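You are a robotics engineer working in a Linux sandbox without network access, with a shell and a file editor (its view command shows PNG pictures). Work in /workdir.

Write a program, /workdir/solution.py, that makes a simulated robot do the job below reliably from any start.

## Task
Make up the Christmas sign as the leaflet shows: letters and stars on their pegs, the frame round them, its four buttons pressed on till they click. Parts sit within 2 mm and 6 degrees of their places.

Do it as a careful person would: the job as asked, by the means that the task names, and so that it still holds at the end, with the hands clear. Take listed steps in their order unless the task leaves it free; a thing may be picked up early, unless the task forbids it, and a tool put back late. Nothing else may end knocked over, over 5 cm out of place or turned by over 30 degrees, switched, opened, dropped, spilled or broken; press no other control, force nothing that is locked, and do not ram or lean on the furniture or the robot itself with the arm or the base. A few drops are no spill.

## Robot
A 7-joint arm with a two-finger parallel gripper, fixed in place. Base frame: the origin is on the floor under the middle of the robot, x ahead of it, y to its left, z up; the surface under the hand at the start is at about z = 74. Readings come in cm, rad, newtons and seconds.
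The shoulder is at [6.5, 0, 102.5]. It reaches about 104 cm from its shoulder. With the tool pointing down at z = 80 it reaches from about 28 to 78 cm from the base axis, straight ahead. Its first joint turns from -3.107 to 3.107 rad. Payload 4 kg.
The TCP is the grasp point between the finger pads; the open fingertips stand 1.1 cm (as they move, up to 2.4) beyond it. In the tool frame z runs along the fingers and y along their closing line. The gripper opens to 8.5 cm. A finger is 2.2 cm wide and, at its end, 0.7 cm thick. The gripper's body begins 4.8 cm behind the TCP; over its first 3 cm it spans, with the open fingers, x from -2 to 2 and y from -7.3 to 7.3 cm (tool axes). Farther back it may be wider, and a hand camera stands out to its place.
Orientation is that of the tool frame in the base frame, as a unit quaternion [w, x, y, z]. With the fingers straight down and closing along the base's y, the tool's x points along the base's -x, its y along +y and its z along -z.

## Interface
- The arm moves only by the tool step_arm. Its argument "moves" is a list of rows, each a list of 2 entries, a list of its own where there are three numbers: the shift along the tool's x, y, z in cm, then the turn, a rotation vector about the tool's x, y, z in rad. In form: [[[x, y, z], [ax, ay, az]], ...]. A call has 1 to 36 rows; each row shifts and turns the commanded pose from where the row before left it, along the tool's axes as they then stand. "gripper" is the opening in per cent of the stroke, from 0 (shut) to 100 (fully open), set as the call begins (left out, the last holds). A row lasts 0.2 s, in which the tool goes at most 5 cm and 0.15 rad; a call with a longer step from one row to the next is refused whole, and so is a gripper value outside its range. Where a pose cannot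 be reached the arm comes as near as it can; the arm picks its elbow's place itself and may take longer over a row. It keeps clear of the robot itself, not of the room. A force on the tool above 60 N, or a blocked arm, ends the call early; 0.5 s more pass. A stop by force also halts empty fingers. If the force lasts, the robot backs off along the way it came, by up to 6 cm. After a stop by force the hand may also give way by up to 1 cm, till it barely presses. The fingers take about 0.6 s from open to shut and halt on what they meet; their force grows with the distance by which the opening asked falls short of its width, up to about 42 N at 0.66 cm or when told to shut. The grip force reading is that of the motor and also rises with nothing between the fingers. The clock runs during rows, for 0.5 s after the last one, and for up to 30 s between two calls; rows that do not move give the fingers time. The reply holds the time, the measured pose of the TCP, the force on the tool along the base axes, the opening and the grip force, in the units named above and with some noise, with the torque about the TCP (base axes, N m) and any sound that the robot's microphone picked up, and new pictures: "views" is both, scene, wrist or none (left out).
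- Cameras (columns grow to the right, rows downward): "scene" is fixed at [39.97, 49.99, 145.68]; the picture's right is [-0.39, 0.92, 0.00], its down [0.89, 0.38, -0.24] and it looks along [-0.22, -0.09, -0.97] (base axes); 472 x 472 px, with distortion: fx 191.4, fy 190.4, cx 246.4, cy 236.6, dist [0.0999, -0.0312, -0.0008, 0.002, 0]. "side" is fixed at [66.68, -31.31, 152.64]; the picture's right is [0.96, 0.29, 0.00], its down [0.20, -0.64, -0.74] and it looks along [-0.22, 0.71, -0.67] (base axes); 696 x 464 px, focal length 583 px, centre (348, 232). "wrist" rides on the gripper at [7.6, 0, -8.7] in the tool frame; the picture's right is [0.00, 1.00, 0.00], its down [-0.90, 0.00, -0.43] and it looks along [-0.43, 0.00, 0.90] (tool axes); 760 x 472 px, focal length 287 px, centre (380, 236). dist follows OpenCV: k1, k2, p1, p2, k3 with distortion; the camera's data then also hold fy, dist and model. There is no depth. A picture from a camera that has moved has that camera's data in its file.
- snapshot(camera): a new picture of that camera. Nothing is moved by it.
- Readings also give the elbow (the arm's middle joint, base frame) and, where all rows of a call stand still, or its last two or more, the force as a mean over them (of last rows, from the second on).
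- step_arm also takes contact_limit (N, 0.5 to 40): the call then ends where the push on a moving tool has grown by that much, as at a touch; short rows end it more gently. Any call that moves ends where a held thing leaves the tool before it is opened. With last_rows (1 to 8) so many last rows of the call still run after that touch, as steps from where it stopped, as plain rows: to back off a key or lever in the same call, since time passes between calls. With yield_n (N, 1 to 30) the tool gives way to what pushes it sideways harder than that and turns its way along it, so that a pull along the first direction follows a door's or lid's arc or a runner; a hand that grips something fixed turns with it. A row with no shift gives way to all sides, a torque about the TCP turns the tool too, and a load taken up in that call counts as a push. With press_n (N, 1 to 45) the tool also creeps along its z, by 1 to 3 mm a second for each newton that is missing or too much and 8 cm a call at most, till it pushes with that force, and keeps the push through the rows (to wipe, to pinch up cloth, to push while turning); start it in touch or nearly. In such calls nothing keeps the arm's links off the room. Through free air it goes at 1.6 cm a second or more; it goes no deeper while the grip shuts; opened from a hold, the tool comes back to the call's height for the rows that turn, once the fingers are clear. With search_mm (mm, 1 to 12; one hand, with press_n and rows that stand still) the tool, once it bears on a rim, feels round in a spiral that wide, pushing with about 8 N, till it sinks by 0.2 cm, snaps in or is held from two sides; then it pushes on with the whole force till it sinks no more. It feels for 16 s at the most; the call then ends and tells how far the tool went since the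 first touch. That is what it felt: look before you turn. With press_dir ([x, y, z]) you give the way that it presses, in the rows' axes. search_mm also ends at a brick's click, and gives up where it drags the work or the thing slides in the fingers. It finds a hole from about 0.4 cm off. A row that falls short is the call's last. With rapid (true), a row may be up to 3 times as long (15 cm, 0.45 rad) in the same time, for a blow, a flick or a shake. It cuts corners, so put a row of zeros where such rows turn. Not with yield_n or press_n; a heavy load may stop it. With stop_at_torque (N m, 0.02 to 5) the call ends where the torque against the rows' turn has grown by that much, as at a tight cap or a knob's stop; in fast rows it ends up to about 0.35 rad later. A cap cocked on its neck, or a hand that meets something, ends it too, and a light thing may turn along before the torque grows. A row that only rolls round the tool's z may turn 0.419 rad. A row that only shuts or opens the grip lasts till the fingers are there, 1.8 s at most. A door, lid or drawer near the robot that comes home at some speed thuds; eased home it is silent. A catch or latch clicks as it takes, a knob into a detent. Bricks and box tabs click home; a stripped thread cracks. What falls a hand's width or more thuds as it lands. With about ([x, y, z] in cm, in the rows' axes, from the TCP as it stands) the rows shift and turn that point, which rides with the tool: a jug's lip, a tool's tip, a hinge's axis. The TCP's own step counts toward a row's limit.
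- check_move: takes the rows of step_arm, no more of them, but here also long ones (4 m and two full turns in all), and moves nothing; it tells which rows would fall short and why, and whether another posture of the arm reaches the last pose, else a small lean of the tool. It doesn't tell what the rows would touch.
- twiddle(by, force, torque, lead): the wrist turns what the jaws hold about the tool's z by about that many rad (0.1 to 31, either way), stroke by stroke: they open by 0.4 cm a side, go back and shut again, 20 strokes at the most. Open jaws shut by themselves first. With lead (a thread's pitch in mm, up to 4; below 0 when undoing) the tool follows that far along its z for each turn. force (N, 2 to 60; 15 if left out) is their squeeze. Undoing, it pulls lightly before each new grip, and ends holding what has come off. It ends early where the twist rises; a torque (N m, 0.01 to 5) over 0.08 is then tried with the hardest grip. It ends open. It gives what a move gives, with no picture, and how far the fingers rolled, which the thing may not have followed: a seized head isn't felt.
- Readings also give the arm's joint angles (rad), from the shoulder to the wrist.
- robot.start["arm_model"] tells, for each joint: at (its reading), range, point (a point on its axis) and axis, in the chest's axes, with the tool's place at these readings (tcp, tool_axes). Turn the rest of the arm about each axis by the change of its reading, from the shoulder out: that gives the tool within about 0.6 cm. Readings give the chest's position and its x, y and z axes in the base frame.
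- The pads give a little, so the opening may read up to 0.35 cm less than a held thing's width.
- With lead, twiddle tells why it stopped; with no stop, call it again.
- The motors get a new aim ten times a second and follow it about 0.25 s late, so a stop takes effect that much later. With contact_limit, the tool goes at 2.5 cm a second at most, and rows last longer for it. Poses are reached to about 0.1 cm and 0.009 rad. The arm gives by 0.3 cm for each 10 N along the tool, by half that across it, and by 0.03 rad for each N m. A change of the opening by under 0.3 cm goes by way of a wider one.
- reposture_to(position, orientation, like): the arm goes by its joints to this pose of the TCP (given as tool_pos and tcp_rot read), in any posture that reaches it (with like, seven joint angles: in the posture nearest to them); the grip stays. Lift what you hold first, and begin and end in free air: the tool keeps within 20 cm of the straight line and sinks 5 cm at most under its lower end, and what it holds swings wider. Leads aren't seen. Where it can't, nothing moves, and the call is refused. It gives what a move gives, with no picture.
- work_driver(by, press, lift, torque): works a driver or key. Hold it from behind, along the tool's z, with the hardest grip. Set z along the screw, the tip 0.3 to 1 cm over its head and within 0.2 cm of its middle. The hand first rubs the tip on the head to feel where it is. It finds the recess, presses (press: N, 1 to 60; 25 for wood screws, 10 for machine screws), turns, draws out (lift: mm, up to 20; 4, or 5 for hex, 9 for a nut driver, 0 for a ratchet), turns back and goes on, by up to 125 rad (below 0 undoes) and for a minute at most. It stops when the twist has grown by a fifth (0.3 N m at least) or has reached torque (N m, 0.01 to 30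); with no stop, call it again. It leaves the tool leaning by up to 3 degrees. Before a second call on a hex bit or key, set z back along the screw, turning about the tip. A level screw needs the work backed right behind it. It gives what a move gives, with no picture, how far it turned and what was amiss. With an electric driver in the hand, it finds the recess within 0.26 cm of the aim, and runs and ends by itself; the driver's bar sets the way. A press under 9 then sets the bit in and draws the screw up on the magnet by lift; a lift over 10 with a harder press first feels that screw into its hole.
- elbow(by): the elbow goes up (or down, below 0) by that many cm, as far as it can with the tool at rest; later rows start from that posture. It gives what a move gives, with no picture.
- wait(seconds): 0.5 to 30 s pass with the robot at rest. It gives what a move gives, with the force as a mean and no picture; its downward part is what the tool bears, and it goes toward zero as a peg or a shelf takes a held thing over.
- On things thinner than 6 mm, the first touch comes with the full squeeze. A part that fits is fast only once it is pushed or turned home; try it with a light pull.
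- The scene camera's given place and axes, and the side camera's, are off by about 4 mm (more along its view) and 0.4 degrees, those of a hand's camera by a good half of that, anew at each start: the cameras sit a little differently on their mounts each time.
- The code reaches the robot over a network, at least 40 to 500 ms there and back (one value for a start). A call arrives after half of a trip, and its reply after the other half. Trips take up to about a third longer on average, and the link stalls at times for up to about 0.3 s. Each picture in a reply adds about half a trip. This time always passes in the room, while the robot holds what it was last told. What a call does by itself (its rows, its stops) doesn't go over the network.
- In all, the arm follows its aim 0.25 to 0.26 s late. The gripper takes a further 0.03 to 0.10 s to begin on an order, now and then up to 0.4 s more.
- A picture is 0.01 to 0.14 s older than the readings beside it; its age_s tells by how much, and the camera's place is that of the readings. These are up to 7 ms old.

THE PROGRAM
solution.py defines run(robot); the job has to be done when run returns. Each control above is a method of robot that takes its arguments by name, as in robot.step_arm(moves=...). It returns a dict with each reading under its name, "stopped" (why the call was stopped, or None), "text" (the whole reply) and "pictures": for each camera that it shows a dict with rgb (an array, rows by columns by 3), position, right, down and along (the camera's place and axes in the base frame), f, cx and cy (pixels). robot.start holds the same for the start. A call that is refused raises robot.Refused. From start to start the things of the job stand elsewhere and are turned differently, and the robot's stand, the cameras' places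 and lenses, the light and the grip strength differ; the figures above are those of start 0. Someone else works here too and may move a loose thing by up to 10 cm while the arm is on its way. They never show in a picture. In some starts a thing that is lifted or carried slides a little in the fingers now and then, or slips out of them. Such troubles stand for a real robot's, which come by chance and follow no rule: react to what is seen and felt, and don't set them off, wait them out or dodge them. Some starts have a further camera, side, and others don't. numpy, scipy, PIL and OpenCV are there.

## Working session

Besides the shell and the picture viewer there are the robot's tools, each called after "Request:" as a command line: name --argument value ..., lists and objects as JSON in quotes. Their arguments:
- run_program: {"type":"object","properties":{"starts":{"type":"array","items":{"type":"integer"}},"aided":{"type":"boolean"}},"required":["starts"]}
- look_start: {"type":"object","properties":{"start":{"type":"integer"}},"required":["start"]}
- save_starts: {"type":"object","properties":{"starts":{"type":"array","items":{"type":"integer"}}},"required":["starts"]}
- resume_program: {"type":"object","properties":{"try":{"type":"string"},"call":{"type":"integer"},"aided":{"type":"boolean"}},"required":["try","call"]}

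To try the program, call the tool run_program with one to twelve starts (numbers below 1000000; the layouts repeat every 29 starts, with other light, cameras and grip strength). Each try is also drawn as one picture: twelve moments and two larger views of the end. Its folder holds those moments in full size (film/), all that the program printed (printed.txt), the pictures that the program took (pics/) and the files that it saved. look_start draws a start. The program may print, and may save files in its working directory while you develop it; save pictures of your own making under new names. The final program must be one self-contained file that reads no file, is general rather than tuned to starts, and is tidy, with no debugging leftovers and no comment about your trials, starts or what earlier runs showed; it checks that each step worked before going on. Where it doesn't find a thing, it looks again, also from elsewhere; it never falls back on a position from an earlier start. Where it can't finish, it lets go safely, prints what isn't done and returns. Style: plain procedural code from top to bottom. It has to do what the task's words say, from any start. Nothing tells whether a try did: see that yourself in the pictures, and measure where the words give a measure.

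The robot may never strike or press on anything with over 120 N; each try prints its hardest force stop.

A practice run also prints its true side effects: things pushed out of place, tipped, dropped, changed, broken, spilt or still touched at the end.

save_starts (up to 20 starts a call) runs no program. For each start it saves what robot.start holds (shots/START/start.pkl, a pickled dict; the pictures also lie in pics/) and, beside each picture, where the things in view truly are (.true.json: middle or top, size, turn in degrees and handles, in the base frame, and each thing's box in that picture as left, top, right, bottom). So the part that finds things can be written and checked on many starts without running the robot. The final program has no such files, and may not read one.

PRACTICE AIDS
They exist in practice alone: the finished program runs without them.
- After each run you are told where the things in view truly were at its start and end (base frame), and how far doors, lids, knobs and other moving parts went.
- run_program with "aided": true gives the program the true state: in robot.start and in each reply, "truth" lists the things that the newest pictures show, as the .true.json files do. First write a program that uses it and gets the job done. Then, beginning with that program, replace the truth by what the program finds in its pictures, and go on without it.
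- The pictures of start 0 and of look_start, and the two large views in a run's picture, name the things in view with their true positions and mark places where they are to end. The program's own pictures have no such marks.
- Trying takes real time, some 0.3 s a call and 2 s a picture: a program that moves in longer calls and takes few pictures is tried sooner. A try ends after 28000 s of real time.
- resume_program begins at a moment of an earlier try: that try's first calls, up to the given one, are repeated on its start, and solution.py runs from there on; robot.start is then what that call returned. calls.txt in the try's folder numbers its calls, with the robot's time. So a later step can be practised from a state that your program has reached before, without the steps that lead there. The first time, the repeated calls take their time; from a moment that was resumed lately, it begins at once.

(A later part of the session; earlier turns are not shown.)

```bash
cd /workdir; sed -n 1,620p solution.py
```

```text
"""Makes up the HO HO HO sign: letters, stars, frame strips and corner buttons, in the leaflet's order.

Everything is found with the hand camera. Lengths are in cm, angles in rad, poses are 4 x 4 matrices.
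A part's own frame has its origin in the middle of its underside.
"""
from contextlib import suppress
from itertools import product
from types import SimpleNamespace

import cv2
import numpy as np
from scipy.ndimage import gaussian_filter1d, maximum_filter
from scipy.optimize import least_squares
from scipy.spatial.transform import Rotation

# ---------------------------------------------------------------- the robot and the kit

TABLE = 74.0                    # the table's height, refined when the camera is calibrated
SHOULDER = np.array([6.0, 0.0, 102.5])
UPPER_ARM, FOREARM, HAND = 42.1, 31.4, 30.95
REACH = 73.1                    # farthest that the wrist is sent from the shoulder
FREE_SECTOR = (-2.4, 1.0)       # directions in which the raised arm is well clear of the robot's mast
STROKE = 8.5
CAMERA_PLACE, CAMERA_LEAN = (7.6, 0.0, -8.7), 0.445
CLEAR_HEIGHT = 5.5              # things are carried this high over the table

BOARD_SIZE = (28.0, 19.0, 1.8)
CHECK = 1.25                    # side of a gingham square
THICK = 1.2                     # of letters, stars and strips
PEG_HEIGHT, POST_HEIGHT = 1.0, 2.1
LEAFLET_SIZE, LEAFLET_LEAN = (42.6, 30.2), 0.52
UP = np.array([0.0, 0.0, 1.0])


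# ---------------------------------------------------------------- poses

def pose_of(position=(0, 0, 0), turn=(0, 0, 0)):
    pose = np.eye(4)
    pose[:3, :3] = Rotation.from_rotvec(turn).as_matrix()
    pose[:3, 3] = position
    return pose


def flat_pose(x, y, z, yaw):
    return pose_of((x, y, z), (0, 0, yaw))


def inverse(pose):
    return np.linalg.inv(pose)


def carry(pose, points):
    return np.asarray(points) @ pose[:3, :3].T + pose[:3, 3]


def shifted(pose, shift):
    return pose_of(shift) @ pose


def turn_of(pose):
    return Rotation.from_matrix(pose[:3, :3]).as_rotvec()


def yaw_of(pose):
    return np.arctan2(pose[1, 0], pose[0, 0])


def slope_of(pose):
    return np.arccos(np.clip(pose[2, 2], -1, 1))


def apart(a, b):
    """The distance and the angle between two poses."""
    between = inverse(a) @ b
    return np.linalg.norm(between[:3, 3]), np.linalg.norm(turn_of(between))


def wrap(angle):
    return (angle + np.pi) % (2 * np.pi) - np.pi


def unit(vectors):
    return vectors / np.maximum(np.linalg.norm(vectors, axis=-1, keepdims=True), 1e-9)


def heading(angle):
    return np.array([np.cos(angle), np.sin(angle), 0.0])


def azimuth_of(position):
    return np.arctan2(position[1] - SHOULDER[1], position[0] - SHOULDER[0])


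def tool_pose(position, yaw, tilt=0.0, roll=0.0):
    """The tool pointing down with its camera towards yaw; tilt swings the fingers to that side."""
    pose = pose_of(position)
    pose[:3, :3] = Rotation.from_euler("ZYX", [yaw, -tilt, np.pi + roll]).as_matrix()
    return pose


def tool_angles(pose):
    yaw, tilt, roll = Rotation.from_matrix(pose[:3, :3]).as_euler("ZYX")
    return yaw, -tilt, wrap(roll - np.pi)


def nominal_mount():
    """The hand camera in the tool's frame; its axes are the picture's right, down and along."""
    mount = pose_of(CAMERA_PLACE)
    c, s = np.cos(CAMERA_LEAN), np.sin(CAMERA_LEAN)
    mount[:3, :3] = np.array([[0, 1, 0], [-c, 0, -s], [-s, 0, c]]).T
    return mount


def finger_tip(opening):
    """How far the fingertips stand beyond the TCP."""
    return 2.41 - 5.7 + np.sqrt(5.7 ** 2 - (opening / 2 - 0.65) ** 2)


def wrist_of(pose):
    return pose[:3, 3] - HAND * pose[:3, 2]


def tool_at(joints):
    """The tool's pose at these seven joint angles."""
    pose = pose_of(SHOULDER, joints[0] * UP)
    for bend, length, twist in zip(joints[1::2], (UPPER_ARM, FOREARM, HAND), joints[2::2]):
        pose = pose @ pose_of(turn=(0, bend, 0)) @ pose_of(length * UP, -twist * UP)
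    return pose @ pose_of(turn=np.pi * UP)


def posture_for(pose):
    """The seven joint angles that give this tool pose with the elbow up."""
    wrist = wrist_of(pose)
    span = np.clip(np.linalg.norm(wrist - SHOULDER), 20, REACH)
    azimuth = azimuth_of(wrist)
    rise = np.arcsin(unit(wrist - SHOULDER)[2])
    lift = np.arccos((UPPER_ARM ** 2 + span ** 2 - FOREARM ** 2) / (2 * UPPER_ARM * span))
    elbow = np.arccos((span ** 2 - UPPER_ARM ** 2 - FOREARM ** 2) / (2 * UPPER_ARM * FOREARM))
    pitch = rise + lift - elbow
    forearm = np.cos(pitch) * heading(azimuth) + np.sin(pitch) * UP
    across = heading(azimuth + np.pi / 2)
    x, z = pose[:3, 0], pose[:3, 2]
    hinge = unit(np.cross(forearm, z))
    twist = np.arctan2(-forearm @ np.cross(across, hinge), across @ hinge)
    bend = np.arccos(np.clip(forearm @ z, -1, 1))
    spin = np.arctan2(x @ hinge, x @ np.cross(z, hinge))
    return [azimuth, np.pi / 2 - rise - lift, 0.0, elbow, twist, bend, spin]


def spin_of(pose):
    """How far the hand is turned from having its camera on the far side."""
    return wrap(tool_angles(pose)[0] - azimuth_of(pose[:3, 3]))


def reachable(pose):
    return (30 < np.linalg.norm(wrist_of(pose) - SHOULDER) <= REACH + 0.01 and posture_for(pose)[5] < 1.98
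            and abs(spin_of(pose)) < 2.4)


def flip_risk(pose):
    """A cost for a nearly straight wrist, an upright upper arm or a folded elbow: there the joints may flip over."""
    _, lean, _, fold, twist, bend, _ = posture_for(pose)
    return 4 * max(0.35 - bend, 0) + 2 * max(abs(twist) - 1.4, 0) + 3 * max(0.2 - lean, 0) + 3 * max(fold - 2.1, 0)


def strain(pose):
    return 0.12 * spin_of(pose) ** 2 + flip_risk(pose)


# ---------------------------------------------------------------- the shapes of the kit

GRID = 0.04                     # cell of the distance tables


def oval(half_x, half_y, power=2.0, centre=(0.0, 0.0), count=48):
    angles = np.linspace(0, 2 * np.pi, count, endpoint=False)
    c, s = np.cos(angles), np.sin(angles)
    radii = (np.abs(c / half_x) ** power + np.abs(s / half_y) ** power) ** (-1 / power)
    return np.c_[radii * c, radii * s] + centre


def oblong(half_x, half_y):
    return np.array([(-half_x, -half_y), (half_x, -half_y), (half_x, half_y), (-half_x, half_y)])


def along_polygon(corners, spacing):
    """Points along a closed polygon, and the normals on its right-hand side."""
    points, normals = [], []
    for a, b in zip(corners, np.roll(corners, -1, axis=0)):
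        count = max(1, round(np.linalg.norm(b - a) / spacing))
        points += [a + (b - a) * (k + 0.5) / count for k in range(count)]
        normals += [unit(np.array([b[1] - a[1], a[0] - b[0]]))] * count
    return np.array(points), np.array(normals)


def make_shape(outer, openings=(), holes=(), hole_radius=0.27, height=THICK, turns=2, tab=None):
    """A flat part: its edges as points with outward normals, and a table of distances from it.

    tab is where a strip's half-thick ends begin, and their lower and upper face.
    """
    rims = [oval(hole_radius, hole_radius, centre=hole, count=12)[::-1] for hole in holes]
    pieces = [along_polygon(ring, 0.2) for ring in [outer, *(o[::-1] for o in openings), *rims]]
    edge, normal = (np.concatenate(column) for column in zip(*pieces))
    half = np.abs(outer).max(axis=0) + 2.0
    solid = np.zeros(np.round(2 * half[::-1] / GRID).astype(int), np.uint8)
    cv2.fillPoly(solid, [np.round((ring + half) / GRID).astype(np.int32) for ring in [outer, *openings]], 1)
    distance = GRID * (cv2.distanceTransform(1 - solid, cv2.DIST_L2, 5) - cv2.distanceTransform(solid, cv2.DIST_L2, 5))
    shape = SimpleNamespace(edge=edge, normal=np.c_[normal, np.zeros(len(normal))], half=half, distance=distance,
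                            rim=np.arange(len(edge)) >= len(edge) - 12 * len(holes), height=height, turns=turns,
                            tab=tab or (np.inf, 0.0, height), radius=np.linalg.norm(outer, axis=1).max(),
                            holes=np.array(holes, float).reshape(-1, 2), profile=None, righting=None)
    inner = (edge - 0.4 * normal)[~shape.rim]
    inner = inner[outline_distance(shape, inner) < -0.28][::3]
    for hole in holes:
        inner = inner[np.linalg.norm(inner - hole, axis=1) > hole_radius + 0.15]
    shape.face = np.c_[inner, faces_at(shape, inner[:, 0])[1]]
    shape.hull = np.concatenate([np.c_[edge, z] for z in faces_at(shape, edge[:, 0])])
    return shape


def faces_at(shape, x):
    """The heights of the lower and the upper face at these x."""
    on_tab = np.abs(x) > shape.tab[0]
    return np.where(on_tab, shape.tab[1], 0.0), np.where(on_tab, shape.tab[2], shape.height)


def outline_distance(shape, points):
    """How far points lie outside the part's outline, seen from above (below zero inside)."""
    inside = np.clip(points[..., :2], -shape.half + GRID, shape.half - 2 * GRID)
    cells = np.round((inside + shape.half) / GRID).astype(int)
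    return shape.distance[cells[..., 1], cells[..., 0]] + np.linalg.norm(points[..., :2] - inside, axis=-1)


def solid_distance(shape, points):
    low, high = faces_at(shape, points[..., 0])
    return np.maximum(outline_distance(shape, points), np.maximum(points[..., 2] - high, low - points[..., 2]))


def make_shapes():
    h_half = np.array([(0.8, -0.55), (0.8, -2.5), (2.1, -2.5), (2.1, 2.5), (0.8, 2.5), (0.8, 0.55)])
    star = np.array([(2.4 if k % 2 == 0 else 1.2) * heading(np.pi / 2 + k * np.pi / 5)[:2] for k in range(10)])
    pair = [(-1.45, 0.0), (1.45, 0.0)]
    shapes = {
        "H": make_shape(np.r_[h_half, -h_half], holes=pair),
        "O": make_shape(oval(2.1, 2.5, 3.0), [oval(0.8, 1.28, 3.0, count=28)], pair),
        "star": make_shape(star, holes=[(0.0, 0.0)], turns=5),
        "long strip": make_shape(oblong(14.0, 0.9), (), [(-13.1, 0), (13.1, 0)], 0.36, tab=(12.2, 0.0, 0.6)),
        "short strip": make_shape(oblong(9.5, 0.9), (), [(-8.6, 0), (8.6, 0)], 0.36, tab=(7.7, 0.6, 1.2)),
        "button": make_shape(oval(0.8, 0.8, count=24), height=1.5, turns=0),
        "board": make_shape(oblong(BOARD_SIZE[0] / 2, BOARD_SIZE[1] / 2), height=BOARD_SIZE[2]),
    }
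    profile = [(0.72, 0.0), (0.8, 0.1), (0.8, 1.0), (0.62, 1.35), (0.3, 1.47)]
    shapes["button"].profile = np.concatenate([np.c_[oval(r, r, count=36), np.full(36, z)] for r, z in profile])
    # A button's glossy top may mirror the light, so its colour is judged all over its body.
    shapes["button"].face = np.concatenate([np.c_[oval(0.5, 0.5, count=8), np.full(8, z)] for z in (0.4, 0.85, 1.3)])
    return shapes


SHAPES = make_shapes()


def tipped_shapes(kind):
    """The shapes that a part has when it has tipped over, each with the turn that sets it up again."""
    upright, shapes = SHAPES[kind], []
    if kind.endswith("strip"):
        (start, low, high), end = upright.tab, upright.holes[1, 0] + 0.9
        corners = [(start, 0.0), (start, low), (end, low), (end, high), (start, high), (start, THICK)]
        right = np.array(list(dict.fromkeys(corners))) - (0, THICK / 2)
        shapes.append(make_shape(np.r_[right, right[::-1] * (-1, 1)], height=1.8, turns=1))
        shapes[0].righting = pose_of(turn=(0.8, 0, 0))
    if kind == "button":
        on_side = pose_of((-0.75, 0, 0.8), (0, np.pi / 2, 0))
        on_head = pose_of((0, 0, 1.47), (0, np.pi, 0))
        shapes += [make_shape(oblong(0.75, 0.8), height=1.6), make_shape(oval(0.8, 0.8, count=24), height=1.5, turns=0)]
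        for shape, lie in zip(shapes, (on_side, on_head)):
            shape.profile = shape.hull = carry(lie, upright.profile)
            shape.righting = pose_of(turn=(0, -1.2, 0))
    return shapes


TIPPED = {kind: tipped_shapes(kind) for kind in SHAPES}
LUMP = make_shape(oval(1.0, 1.0, count=24), height=1.1, turns=0)    # stands for a button that lies askew
LUMP.righting = np.eye(4)


def board_places():
    """The leaflet's steps: for each, the kind and colour of its parts and their places on the board."""
    def place(kind, colour, x, y, yaw=0.0, z=0.0):
        return SimpleNamespace(kind=kind, colour=colour, shape=SHAPES[kind], filled=False,
                               pose=flat_pose(x, y, BOARD_SIZE[2] + z, yaw))
    words = [("red", -6.0, 3.6), ("green", 6.0, 3.6), ("white", 0.0, -3.6)]
    steps = [[place("H", colour, x - 2.5, y), place("O", colour, x + 2.5, y)] for colour, x, y in words]
    steps.append([place("star", "yellow", x, -3.6) for x in (-8.7, 8.7)])
    steps.append([place("long strip", "brown", 0.0, y) for y in (8.6, -8.6)])
    steps.append([place("short strip", "brown", x, 0.0, np.pi / 2) for x in (-13.1, 13.1)])
    steps.append([place("button", "red", x, y, z=THICK) for y in (8.6, -8.6) for x in (-13.1, 13.1)])
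    return steps


def pegs_of(place):
    """The feet of the pegs or posts that a place has, on the board, and their height."""
    holes = place.shape.holes if len(place.shape.holes) else np.zeros((1, 2))
    feet = carry(place.pose, np.c_[holes, np.zeros(len(holes))])
    feet[:, 2] = BOARD_SIZE[2]
    return feet, PEG_HEIGHT if place.kind in ("H", "O", "star") else POST_HEIGHT


def gingham_edges():
    """Points on the lines of the gingham, with normals from the light side to the dark."""
    left, top, level = -BOARD_SIZE[0] / 2, BOARD_SIZE[1] / 2, BOARD_SIZE[2]
    points, normals = [], []
    for column, row in product(range(22), range(15)):
        points.append((left + CHECK * (column + 1), top - CHECK * (row + 0.5), level))
        normals.append(((-1) ** column, 0, 0))
        if row < 14:
            points.append((left + CHECK * (column + 0.5), top - CHECK * (row + 1), level))
            normals.append((0, -(-1) ** row, 0))
    normals = np.array(normals, float)
    return np.array(points), np.cross(UP, normals), normals


def leaflet_edges():
    """Points round the leaflet's two pictures of the finished sign, with normals towards their insides."""
    prints = [[(-14.0, 8.55), (-4.7, 6.65), (-6.35, 1.2), (-15.8, 3.15)],
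              [(5.1, 8.0), (15.35, 8.0), (15.35, 1.1), (5.1, 1.1)]]
    points, normals = (np.concatenate(c) for c in zip(*(along_polygon(np.array(p), 1.2) for p in prints)))
    sheet = np.array([[1, 0, 0], [0, np.sin(LEAFLET_LEAN), np.cos(LEAFLET_LEAN)]])
    return points @ sheet, (normals[:, ::-1] * (-1, 1)) @ sheet, normals @ sheet


GINGHAM, LEAFLET = gingham_edges(), leaflet_edges()


def finger_points(opening):
    """Points on the pads and fingers, in the tool's frame."""
    gap, tip = opening / 2, finger_tip(opening)
    points = [(x, gap + y, tip - back) for x in np.linspace(-1.1, 1.1, 7) for y in (0.0, 0.4, 0.75)
              for back in (0.0, 0.6, 1.3, 2.5)]
    points += [(x, gap + y, tip - back) for x in np.linspace(-0.7, 0.7, 5)
               for y, back in ((1.0, 0.5), (1.2, 0.9), (1.3, 1.5), (1.3, 2.5))]
    return np.concatenate([np.array(points) * (1, side, 1) for side in (1, -1)])


def body_points(opening):
    """Points on the rest of the hand, the cameras and the wrist, in the tool's frame."""
    gap, tip = opening / 2, finger_tip(opening)
    points = [(x, gap + y, tip - back) for x in (-1.5, 1.5) for y, back in ((1.4, 3.2), (3.3, 4.1))]
< truncated lines 348-349 >
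...for z in (-7.8, -12.5)]
    points += [(9.0, 4.6, z) for z in (-15.0, -22.0)]
    points += [(4.7 * np.cos(a), 4.7 * np.sin(a), z) for a in np.linspace(0, np.pi, 5)
               for z in (-7.5, -13.0, -19.0, -25.0, -33.0)]
    return np.concatenate([np.array(points) * (1, side, 1) for side in (1, -1)])


# ---------------------------------------------------------------- measuring in a picture

def ramp(values, low, high):
    return np.clip((values - low) / (high - low), 0, 1).astype(np.float32)


def colour_maps(rgb):
    """For each colour of the kit, a picture that is about 1 on it and 0 elsewhere.

    White is brightness. Yellow leaves out the stars' dark sides, whose foot is lost in shadow.
    """
    r, g, b = cv2.split(cv2.GaussianBlur(rgb, (0, 0), 0.5))
    value = (r + g + b) / 3
    redness, yellowness, warmth = (r - g) / (r + g + 20), (g - b) / (g + b + 20), (r - b) / (r + b + 20)
    yellow = ramp(yellowness, 0.12, 0.22) * ramp(redness, -0.03, 0.02)
    return {
        "red": ramp(redness, 0.16, 0.36),
        "green": ramp((g - np.maximum(r, b)) / (2 * g + 20), 0.01, 0.10) * ramp(-redness, 0.03, 0.10),
        "yellow": yellow * ramp(g / (cv2.dilate(g * (yellow > 0.8), np.ones((9, 9))) + 1), 0.62, 0.88),
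        "brown": (ramp(warmth, 0.04, 0.17) * ramp(-redness, -0.32, -0.22) * ramp(-yellowness, -0.26, -0.19)
                  * ramp(-value / np.percentile(value, 85), -0.9, -0.7)),
        "white": np.log(value + 10) / 0.2,
        "warmth": warmth,
        "plain": ramp(-np.abs(warmth) - np.abs(redness), -0.28, -0.2),
    }


def make_view(picture, tool, mount, opening):
    rgb = picture["rgb"].astype(np.float32)
    view = SimpleNamespace(rgb=rgb, maps=colour_maps(rgb), tool=tool, camera=tool @ mount, focal=picture["f"],
                           centre=np.array([picture["cx"], picture["cy"]]) - 0.5)
    view.in_picture = np.zeros(rgb.shape[:2], np.uint8)
    view.in_picture[3:-3, 3:-3] = 1
    cover(view, view.in_picture, carry(tool, list(product((-3.0, 2.8), (-3.2, 3.2), (-5.8, -8.0)))))
    view.clear = view.in_picture.copy()
    gap, tip = opening / 2, finger_tip(opening)
    pad = [(x, gap + y, tip - back) for x in (-1.13, 1.13) for y, back in ((0, 0.05), (0.8, 0.05), (0, 4), (1.3, 4))]
    links = [(x, y, z) for x in (-1.5, 1.6) for y, z in
             ((gap, tip - 3.8), (gap + 2.9, tip - 5.2), (gap / 4 + 0.3, -7.0), (min(7.3, gap + 4.6), -8.0))]
    for piece, side in product((pad, links), (1, -1)):
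        cover(view, view.clear, carry(tool, np.array(piece) * (1, side, 1)))
    return view


def masked(view, mask):
    """The same view with only what the mask leaves of it."""
    return SimpleNamespace(**{**vars(view), "clear": mask})


def project(view, points):
    local = (np.asarray(points) - view.camera[:3, 3]) @ view.camera[:3, :3]
    return view.centre + view.focal * local[..., :2] / np.maximum(local[..., 2:], 0.5)


def pick(image, pixels):
    """The picture's values at these pixels; zero beyond its border."""
    flat = pixels.reshape(-1, 2).astype(np.float32)
    rows = np.concatenate([flat, np.zeros((1024 - len(flat) % 1024, 2), np.float32)]).reshape(-1, 1024, 2)
    values = cv2.remap(image, rows, None, cv2.INTER_LINEAR)
    return values.reshape(-1, *image.shape[2:])[:len(flat)].reshape(pixels.shape[:-1] + image.shape[2:])


def cover(view, mask, points):
    """Strikes out of the mask what a convex body with these points hides."""
    hull = cv2.convexHull(np.clip(project(view, points), -5000, 5000).round().astype(np.int32))
    cv2.fillConvexPoly(mask, hull, 0)
    cv2.polylines(mask, [hull], True, 0, 5)


def seen_edges(shape, colour, eye):
    """The edges by which a part shows from a point of its frame: points, tangents, normals, hole rims."""
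    if shape.profile is not None:
        rays = shape.profile - eye
        sight = unit(rays.mean(axis=0))
        across = unit(np.cross(sight, (0.3, 0.7, 0.1)))
        flat = rays @ np.array([across, np.cross(sight, across)]).T / (rays @ sight)[:, None]
        corners = shape.profile[cv2.convexHull(flat.astype(np.float32), returnPoints=False)[:, 0]]
        closed = np.r_[corners, corners[:1]]
        way = np.r_[0, np.cumsum(np.linalg.norm(np.cross(np.diff(closed, axis=0), sight), axis=1))]
        points = np.array([np.interp(np.linspace(0, way[-1], 40, endpoint=False), way, c) for c in closed.T]).T
        tangents = unit(np.roll(points, -1, axis=0) - np.roll(points, 1, axis=0))
        normals = unit(np.cross(tangents, sight))
        normals *= np.sign((normals * (points - points.mean(axis=0))).sum(axis=1))[:, None]
        return points, tangents, normals, np.zeros(len(points), bool)
    low, high = faces_at(shape, shape.edge[:, 0])
    side_shows = ((eye[:2] - shape.edge) * shape.normal[:, :2]).sum(axis=1) > 0
    by_top = shape.rim | (colour in ("white", "yellow"))
    points = np.c_[shape.edge, np.where(side_shows & ~by_top, low, high)]
    beside = points + 0.15 * shape.normal
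    levels = np.linspace(0.05, shape.height - 0.05, 5)[:, None, None]
    rays = eye + (beside - eye) * (levels - eye[2]) / (beside[:, 2:] - eye[2])
    slant = np.linalg.norm(eye[:2] - shape.edge, axis=1) / abs(eye[2])
    keep = np.where(shape.rim, slant * (high - low) > 0.3, by_top | (solid_distance(shape, rays).min(axis=0) > 0))
    return points[keep], np.cross(UP, shape.normal[keep]), shape.normal[keep], shape.rim[keep]


def find_edges(view, pose, edges, colour, reach):
    """Looks across each model edge for the real one: where the colour ends, within reach pixels."""
    points, tangents, normals = edges[:3]
    rims = edges[3] if len(edges) > 3 else np.zeros(len(points), bool)
    pixels = project(view, carry(pose, points))
    along = unit(project(view, carry(pose, points + 0.01 * tangents)) - pixels)
    across = along[:, ::-1] * (1, -1)
    outward = project(view, carry(pose, points + 0.01 * normals)) - pixels
    across *= np.where((across * outward).sum(axis=1) < 0, -1, 1)[:, None]
    offsets = np.arange(-reach - 2.5, reach + 2.6, 0.5)
    lines = pixels[:, None] + across[:, None] * offsets[:, None]
    lines = lines + along[:, None] * np.array([-0.8, 0.0, 0.8])[:, None, None, None]
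    level = np.where(rims[:, None], pick(view.maps["white"], lines).mean(axis=0) / 2,
                     pick(view.maps[colour], lines).mean(axis=0))
    fall = -gaussian_filter1d(level, 2.0, axis=1, order=1) * 5
    sharp = np.linalg.norm(gaussian_filter1d(pick(view.rgb, lines).mean(axis=0), 1.3, axis=1, order=1), axis=2)
    rating = np.minimum(fall, 0.6) * (1 + 0.15 * np.minimum(fall, 2)) * (1 - 0.25 * (offsets / reach) ** 2)
    best = np.where(np.abs(offsets) <= reach, rating, -np.inf).argmax(axis=1)
    peak = np.where(np.abs(offsets - offsets[best, None]) <= 1.0, sharp, 0).argmax(axis=1)
    index = np.arange(len(points))
    before, middle, after = (sharp[index, peak + k] for k in (-1, 0, 1))
    curvature = np.minimum(before - 2 * middle + after, -1e-6)
    offset = offsets[peak] + 0.5 * np.clip((before - after) / (2 * curvature), -1, 1)
    visible = pick(view.clear, pixels) > 0
    found = visible & (fall[index, best] > 0.12)
    return SimpleNamespace(points=points, normals=normals, pixels=pixels + across * offset[:, None], across=across,
                           visible=visible, found=found, good=found & (np.abs(offset) < 1.0))


def edge_gaps(view, pose, edges):
    """How many pixels the model's edges lie outside those that were found."""
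    gaps = project(view, carry(pose, edges.points[edges.found])) - edges.pixels[edges.found]
    return (gaps * edges.across[edges.found]).sum(axis=1)


def tamed(gaps, scale):
    return np.sign(gaps) * np.sqrt(np.log1p((gaps / scale) ** 2))


def fit_edges(views, pose, edges_from, colour, freedom, reaches, pivot=None):
    """Moves a model onto its edges in the pictures. freedom is how far it may shift along and turn about
    the axes of pivot (or its own). Gives the pose and the edges that were found in each picture."""
    pivot = pose if pivot is None else pivot
    start, guess = inverse(pivot) @ pose, np.zeros(7)

    def moved(x):
        return pivot @ pose_of(x[:3] * freedom[:3], x[3:6] * freedom[3:]) @ start

    def misfit(x, sightings, reach):
        gaps = np.concatenate([edge_gaps(view, moved(x), edges) for view, edges in zip(views, sightings)])
        return np.r_[tamed(gaps - 0.03 * x[6], reach / 3), x]

    for reach in (*reaches, None):
        pose = moved(guess)
        sightings = [find_edges(view, pose, edges_from(carry(inverse(pose), view.camera[:3, 3])), colour, reach or 2)
                     for view in views]
        if reach is None or sum(edges.found.sum() for edges in sightings) < 8:
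            return pose, sightings
        guess = least_squares(misfit, guess, args=(sightings, reach), method="lm", xtol=1e-4, ftol=1e-4, max_nfev=120).x


def fit_part(views, part, pose, freedom, reaches=(5, 3, 2), pivot=None):
    """The part's pose near a first guess, how well it matches there (0 to 1) and the share of it in sight."""
    pose, sightings = fit_edges(views, pose, lambda eye: seen_edges(part.shape, part.colour, eye), part.colour,
                                freedom, reaches, pivot)
    matches = [match_in(view, part, pose, edges) for view, edges in zip(views, sightings) if edges.visible.sum() >= 12]
    if not matches:
        return pose, 0.0, 0.0
    return pose, np.mean(matches), np.concatenate([edges.visible for edges in sightings]).mean()


def match_in(view, part, pose, edges):
    """The share of the part's edges that a picture bears out; a side that is missing or a wrong colour spoil it."""
    sides = np.round(np.arctan2(edges.normals[:, 1], edges.normals[:, 0]) / (np.pi / 2)).astype(int) % 4
    worst = min((edges.good[edges.visible & (sides == k)].mean() for k in range(4)
                 if (edges.visible & (sides == k)).sum() > 4), default=0.0)
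    return min(edges.good[edges.visible].mean(), worst + 0.35, face_colour(view, part, pose) + 0.2)


def face_colour(view, part, pose):
    """The share of the part's upper face that has its colour in the picture."""
    pixels = project(view, carry(pose, part.shape.face))
    pixels = pixels[pick(view.clear, pixels) > 0]
    if len(pixels) < 3:
        return 0.0
    level = pick(view.maps[part.colour], pixels)
    if part.colour != "white":
        return (level > 0.35).mean()
    plane = np.c_[pixels, np.ones(len(pixels))]
    unshaded = level - plane @ np.linalg.lstsq(plane, level, rcond=None)[0]
    even = max((np.abs(rest - np.median(rest)) < 0.5 for rest in (level, unshaded)), key=np.sum)
    bright = level > np.percentile(view.maps["white"][::8, ::8], 70) - 2.0
    return (even & bright & (pick(view.maps["plain"], pixels) > 0.5)).mean()


def best_guesses(view, edges, colour, poses, width, count):
    """Of many poses, those at which the colour changes most across the model's edges."""
    points, normals = edges[0], edges[2]
    keep = np.linspace(0, len(points) - 1, min(len(points), 70)).astype(int)
    pair = np.stack([points[keep] - width * normals[keep], points[keep] + width * normals[keep]])
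    ratings = []
    for batch in np.array_split(poses, len(poses) // 3000 + 1):
        pixels = project(view, np.einsum("hij,spj->shpi", batch[:, :3, :3], pair) + batch[None, :, None, :3, 3])
        inner, outer = pick(view.maps[colour], pixels)
        ratings.append((np.clip(inner - outer, -1, 1) * pick(view.clear, pixels).min(axis=0)).mean(axis=1))
    return poses[np.argsort(-np.concatenate(ratings))[:count]]


def from_above(view, image, centre, half, level, cell):
    """The picture laid flat on a level plane round a centre, where it's clear of the hand, and the cells' places."""
    steps = np.arange(-half, half, cell)
    places = np.stack([*np.meshgrid(centre[0] + steps, centre[1] + steps), np.full((len(steps),) * 2, level)], axis=-1)
    pixels = project(view, places)
    return pick(image, pixels), pick(view.clear, pixels).astype(np.float32), places


def local_contrast(level, clear, width):
    mean = cv2.GaussianBlur(level * clear, (0, 0), width) / (cv2.GaussianBlur(clear, (0, 0), width) + 1e-3)
    return np.tanh(2 * (level - mean))


def match_turned(image, places, cell, pattern, radius, yaws, least, count):
    """Slides a pattern over the flat picture at each yaw; gives the best peaks as poses."""
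    steps = cell * np.arange(-int(radius / cell), int(radius / cell) + 1)
    grid = np.stack([*np.meshgrid(steps, steps), np.zeros((len(steps),) * 2)], axis=-1)
    best, best_yaw = np.full(image.shape, -1.0), np.zeros(image.shape)
    for yaw in yaws:
        weights = pattern(carry(flat_pose(0, 0, 0, -yaw), grid))
        weights = np.where(weights > 0, weights / weights[weights > 0].sum(), -weights / weights[weights < 0].sum())
        rating = cv2.filter2D(image, -1, weights.astype(np.float32), borderType=cv2.BORDER_CONSTANT)
        best_yaw[rating > best] = yaw
        best = np.maximum(best, rating)
    peaks = np.argwhere((best == maximum_filter(best, int(2.0 / cell))) & (best > least))
    peaks = sorted(map(tuple, peaks), key=lambda peak: -best[peak])[:count]
    return [flat_pose(*places[peak], best_yaw[peak]) for peak in peaks]


# ---------------------------------------------------------------- finding things in a picture

# How far a fit may shift a part along its x, y, z and turn it about them.
LYING = np.array([1.0, 1.0, 0.0, 0.0, 0.0, 0.3])
FALLEN = np.array([1.0, 1.0, 0.7, 0.2, 0.2, 0.3])
SEATED = np.array([0.05, 0.05, 0.5, 0.03, 0.03, 0.03])
GRIPPED = np.array([0.1, 0.1, 0.02, 0.004, 0.004, 0.05])
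SLID = np.array([0.5, 0.1, 0.5, 0.02, 0.2, 0.1])
SUNK = np.array([0.5, 0.1, 0.5, 0.0, 0.0, 0.0])


def part_guesses(view, part, centre, half, floor, count):
    """Where such a part may lie flat at this height, by its colour and outline."""
    shape, white = part.shape, part.colour == "white"
    cell = 0.25 if shape.radius > 5 else 0.16
    level = floor + (shape.height if white else shape.height / 2)
    image, clear, places = from_above(view, view.maps[part.colour], centre, half + shape.radius, level, cell)
    if white:
        plain = from_above(view, view.maps["plain"], centre, half + shape.radius, level, cell)[0]
        image = np.minimum(local_contrast(image, clear, 1.2 / cell), 2 * plain - 1) / 1.5

    def pattern(points):
        distance = outline_distance(shape, points)
        ends = 1 + 4.0 * (shape.radius > 5) * (np.abs(points[..., 0]) > shape.radius - 1.0)
        return ends * (1.0 * (distance < -0.1) - ((distance > 0.15) & (distance < (0.6 if white else 1.0))))

    period = 2 * np.pi / shape.turns if shape.turns else 0.01
    yaws = np.arange(0, period, 0.45 / shape.radius)
    guesses = match_turned(image * clear, places, cell, pattern, shape.radius + 1.2, yaws, 0.3, count)
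    return [shifted(guess, (floor - level) * UP) for guess in guesses]
```

```bash
cd /workdir; sed -n 1075,1290p solution.py
```

```text
    poses += [poses[-1] if poses else job.aim] * rest
    if opening is not None:
        options["gripper"] = float(np.clip(100 * opening / STROKE, 0, 100))
    while poses:
        batch, poses = poses[:36], poses[36:]
        steps = [inverse(a) @ b for a, b in zip([job.aim] + batch, batch)]
        rows = [[step[:3, 3].round(5).tolist(), turn_of(step).round(6).tolist()] for step in steps]
        views = "wrist" if picture and not poses else "none"
        note_reply(job, job.robot.step_arm(moves=rows, views=views, **options))
        options.pop("gripper", None)
        stopped = bool(job.reply["stopped"]) or "out of reach" in job.reply["text"]
        follow_aim(job, batch)
        if job.held is not None and job.opening < 0.4:
            job.lost_at, job.held = carry(job.tool, job.held.in_hand[:3, 3]), None
            raise Trouble("the part slipped out of the fingers")
        if stopped:
            return False
    return True


def follow_aim(job, poses):
    """Keeps track of the commanded pose, which the rows start from and the readings don't tell."""
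    stopped = job.reply["stopped"] or ""
    if "on the row's line" in stopped:
        way = [pose for a, b in zip([job.aim] + poses, poses) for pose in line_to(a, b, 0.03)]
        job.aim = min(way, key=lambda pose: np.linalg.norm((pose - job.tool)[:3, 3]))
    else:
        job.aim = job.tool.copy() if stopped else poses[-1]
    distance, angle = apart(job.aim, job.tool)
    if np.linalg.norm(job.force) < 2.5 and np.linalg.norm(job.reply["torque"]) < 0.15:
        if angle > 0.016:
            job.aim = job.tool.copy()
        elif distance > 0.25:
            job.aim = shifted(job.aim, (job.tool - job.aim)[:3, 3] * (1 - 0.25 / distance))


def take_view(job):
    """The newest hand camera picture with what is needed to measure in it."""
    if "wrist" not in job.reply.get("pictures", {}):
        note_reply(job, job.robot.snapshot(camera="wrist"))
    return make_view(job.reply["pictures"]["wrist"], job.tool, job.mount, job.opening)


def polar_of(pose):
    radius = np.linalg.norm((pose[:3, 3] - SHOULDER)[:2])
    return np.array([azimuth_of(pose[:3, 3]), radius, pose[2, 3], spin_of(pose), *tool_angles(pose)[1:]])


def pose_from_polar(polar):
    """The pose for these polar figures, drawn in towards the robot where it would be out of reach."""
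    azimuth, radius, height, spin, tilt, roll = polar
    position = SHOULDER * (1, 1, 0) + radius * heading(azimuth) + height * UP
    pose = tool_pose(position, azimuth + spin, tilt, roll)
    for _ in range(4):
        excess = np.linalg.norm(wrist_of(pose) - SHOULDER) - REACH
        pose = shifted(pose, -max(excess, 0) * heading(azimuth))
    return pose


def in_reach(pose):
    return pose_from_polar(polar_of(pose))


def polar_steps(corners, step):
    """Polar figures along an arc round the robot from the first corner through the others."""
    steps = [corners[0]]
    for a, b in zip(corners, corners[1:]):
        change = b - a
        length = np.linalg.norm([change[0] * max(a[1], b[1]), change[1], change[2]])
        turn = np.linalg.norm([change[0] + change[3], change[4], change[5]])
        count = int(np.ceil(max(length / step, turn / (0.03 * step), 1e-6)))
        steps += [a + change * k / count for k in range(1, count + 1)]
    return np.array(steps)


def in_short_steps(start, poses):
    return [pose for a, b in zip([start] + poses, poses) for pose in line_to(a, b, 4.8)]


def look_pose(spot, height, spin=0.0, tilt=0.3):
    """The tool pose that puts the camera at this height straight over a spot of the table."""
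    pose = tool_pose((0, 0, 0), azimuth_of(spot) + spin, tilt)
    polar = polar_of(shifted(pose, np.array([spot[0], spot[1], TABLE + height]) - carry(pose, CAMERA_PLACE)))
    polar[1] = max(polar[1], 28.0)
    return pose_from_polar(polar)


def take_posture(job, goal):
    """Brings the arm by its joints to these angles in short legs, leaving out any that the robot refuses."""
    now = np.array(job.reply["joint angles"])
    for joints in np.linspace(now, goal, int(np.abs(now - goal).max() / 0.8) + 2)[1:]:
        pose = tool_at(joints)
        x, y, z, w = Rotation.from_matrix(pose[:3, :3]).as_quat()
        with suppress(job.robot.Refused):
            note_reply(job, job.robot.reposture_to(position=pose[:3, 3].tolist(), orientation=[w, x, y, z],
                                                   like=joints.tolist()))
    job.aim = job.tool.copy()


def unwind(job):
    """Lifts the hand over everything on the table and takes an easy posture there, by way of an upright upper arm."""
    rise(job, max(job.table + 34 - job.aim[2, 3], 0), step=4.0)
    azimuth, joints = np.clip(azimuth_of(job.tool[:3, 3]), *FREE_SECTOR), job.reply["joint angles"]
    take_posture(job, [min(joints[0], joints[2] + FREE_SECTOR[1]), 0.0, joints[2], 1.8, *joints[4:]])
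    take_posture(job, [azimuth, 0.3, 0.0, 1.45, 0.0, 1.1, 0.0])


def has_flipped(job):
    joints = job.reply["joint angles"]
    return joints[5] < 0 or abs(joints[0] - posture_for(job.tool)[0]) > 1.4


def hand_points(job):
    """Points on the hand and on what it holds, in the tool's frame."""
    points = np.r_[finger_points(job.opening)[::3], body_points(job.opening)]
    return points if job.held is None else np.r_[points, carry(job.held.in_hand, job.held.shape.hull[::6])]


def room_on(job, path):
    """How far the hand stays from the leaflet and from the robot's column along a path."""
    points = np.concatenate([carry(pose, hand_points(job)) for pose in path])
    room = np.linalg.norm(points[points[:, 2] < 100, :2], axis=1).min(initial=99.0) - 12.0
    return room if job.leaflet is None else min(room, leaflet_distance(job, points).min())


def droop_of(shape):
    """How far a part's end may sink when it swings in the fingers."""
    return 0.14 * shape.radius if shape.radius > 5 else 0.0


def headroom(job, tool):
    """How much higher the held part is carried at this pose: sagging in the fingers, it could catch a post."""
    outline = carry(inverse(job.board) @ tool @ job.held.in_hand, job.held.shape.hull[::6])
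    nearness = ramp(outline_distance(SHAPES["board"], outline).min(), 5.0, 2.0)
    return max(droop_of(job.held.shape), nearness * min(job.held.shape.radius, 2.0))


def way_round(job, start, end, detour, spun, most_tilt):
    """Up to a height that clears the table's things, round the robot, and down to the end.

    spun is how much of its spin the hand has made when it sets out and when it arrives.
    """
    corners = start + (end - start) * np.array([[0.0], [0.15], [0.85], [1.0]])
    corners[1:3, 3] = start[3] + (end[3] - start[3]) * np.array(spun)
    corners[1:3, 4] = np.minimum(corners[1:3, 4], most_tilt)
    lowest = min((hand_points(job) @ pose_from_polar(corner)[2, :3]).min() for corner in corners)
    level, step = job.table + CLEAR_HEIGHT - lowest, 4.0 if job.held is None else 2.2
    corners[:, 2] = np.maximum(corners[:, 2], level)
    corners[1:3, 1:3] += detour
    arc = polar_steps(corners, step)
    if job.held is not None:
        arc[:, 2] = np.maximum(arc[:, 2], [level + headroom(job, pose_from_polar(polar)) for polar in arc])
    return [pose_from_polar(polar) for polar in polar_steps([start, *arc, end], step)[1:]]


def way_to(job, goal):
    """A way to the goal that leaves room round the hand and keeps the joints from flipping."""
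    distance, angle = apart(job.aim, goal)
    if distance < 4.0 and angle < 0.15 and np.linalg.norm((goal - job.aim)[:2, 3]) < 0.8:
        return line_to(job.aim, goal, 1.5)
    room = min(2.5, room_on(job, [job.aim, goal]) - 0.2)
    risk = max(flip_risk(job.aim), flip_risk(goal)) + 0.1
    swings = [((0.15, 0.85), 1.0), ((1.0, 1.0), 1.0), ((0.0, 0.0), 1.0), ((0.0, 1.0), 0.3), ((0.0, 1.0), 0.0)]
    options = []
    for detour, swing in product([(0, 0), (-6, 0), (6, 0), (-12, 4), (-12, 14)], swings):
        path = way_round(job, polar_of(job.aim), polar_of(goal), detour, *swing)
        cost = 5 * max(room - room_on(job, path), 0) + max(max(map(flip_risk, path)) - risk, 0)
        options.append((cost, len(options), path))
        if cost == 0:
            break
    return min(options)[2]


def raise_elbow(job):
    if abs(job.reply["joint angles"][2]) > 0.6:
        note_reply(job, job.robot.elbow(by=20))


def head_for(job, goal, opening):
    """Takes the tool through free air to the goal, unwinding the arm if need be. Tells whether it got there."""
    for attempt in range(3):
        if attempt:
            unwind(job)
        raise_elbow(job)
        arrived = send(job, in_short_steps(job.aim, way_to(job, goal)), rest=3, opening=opening, picture=True)
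        if arrived and (attempt or job.held is not None or not has_flipped(job)):
            return True
    return False


def look_from(job, pose):
    """A picture from this pose, or from as near to it as the arm gets."""
    head_for(job, pose, STROKE if job.held is None else None)
    return take_view(job)


def travel(job, goal, opening=None):
    if not head_for(job, goal, opening):
        raise Trouble("the arm can't get there")


def go_straight(job, goal, step, **options):
    return send(job, line_to(job.aim, goal, step), **options)


def rise(job, height, way=UP, step=1.0, **options):
    """Lifts the tool along a straight way, as far as it reaches."""
    return go_straight(job, in_reach(shifted(job.aim, height * way)), step, **options)


def lower(job, depth, step, limit):
    """Lowers the tool till it's that much deeper or pushes with the limit."""
    return go_straight(job, shifted(job.aim, -depth * UP), step, rest=1, contact_limit=limit)


def step_to(job, goal, point, step=1.0, **options):
```

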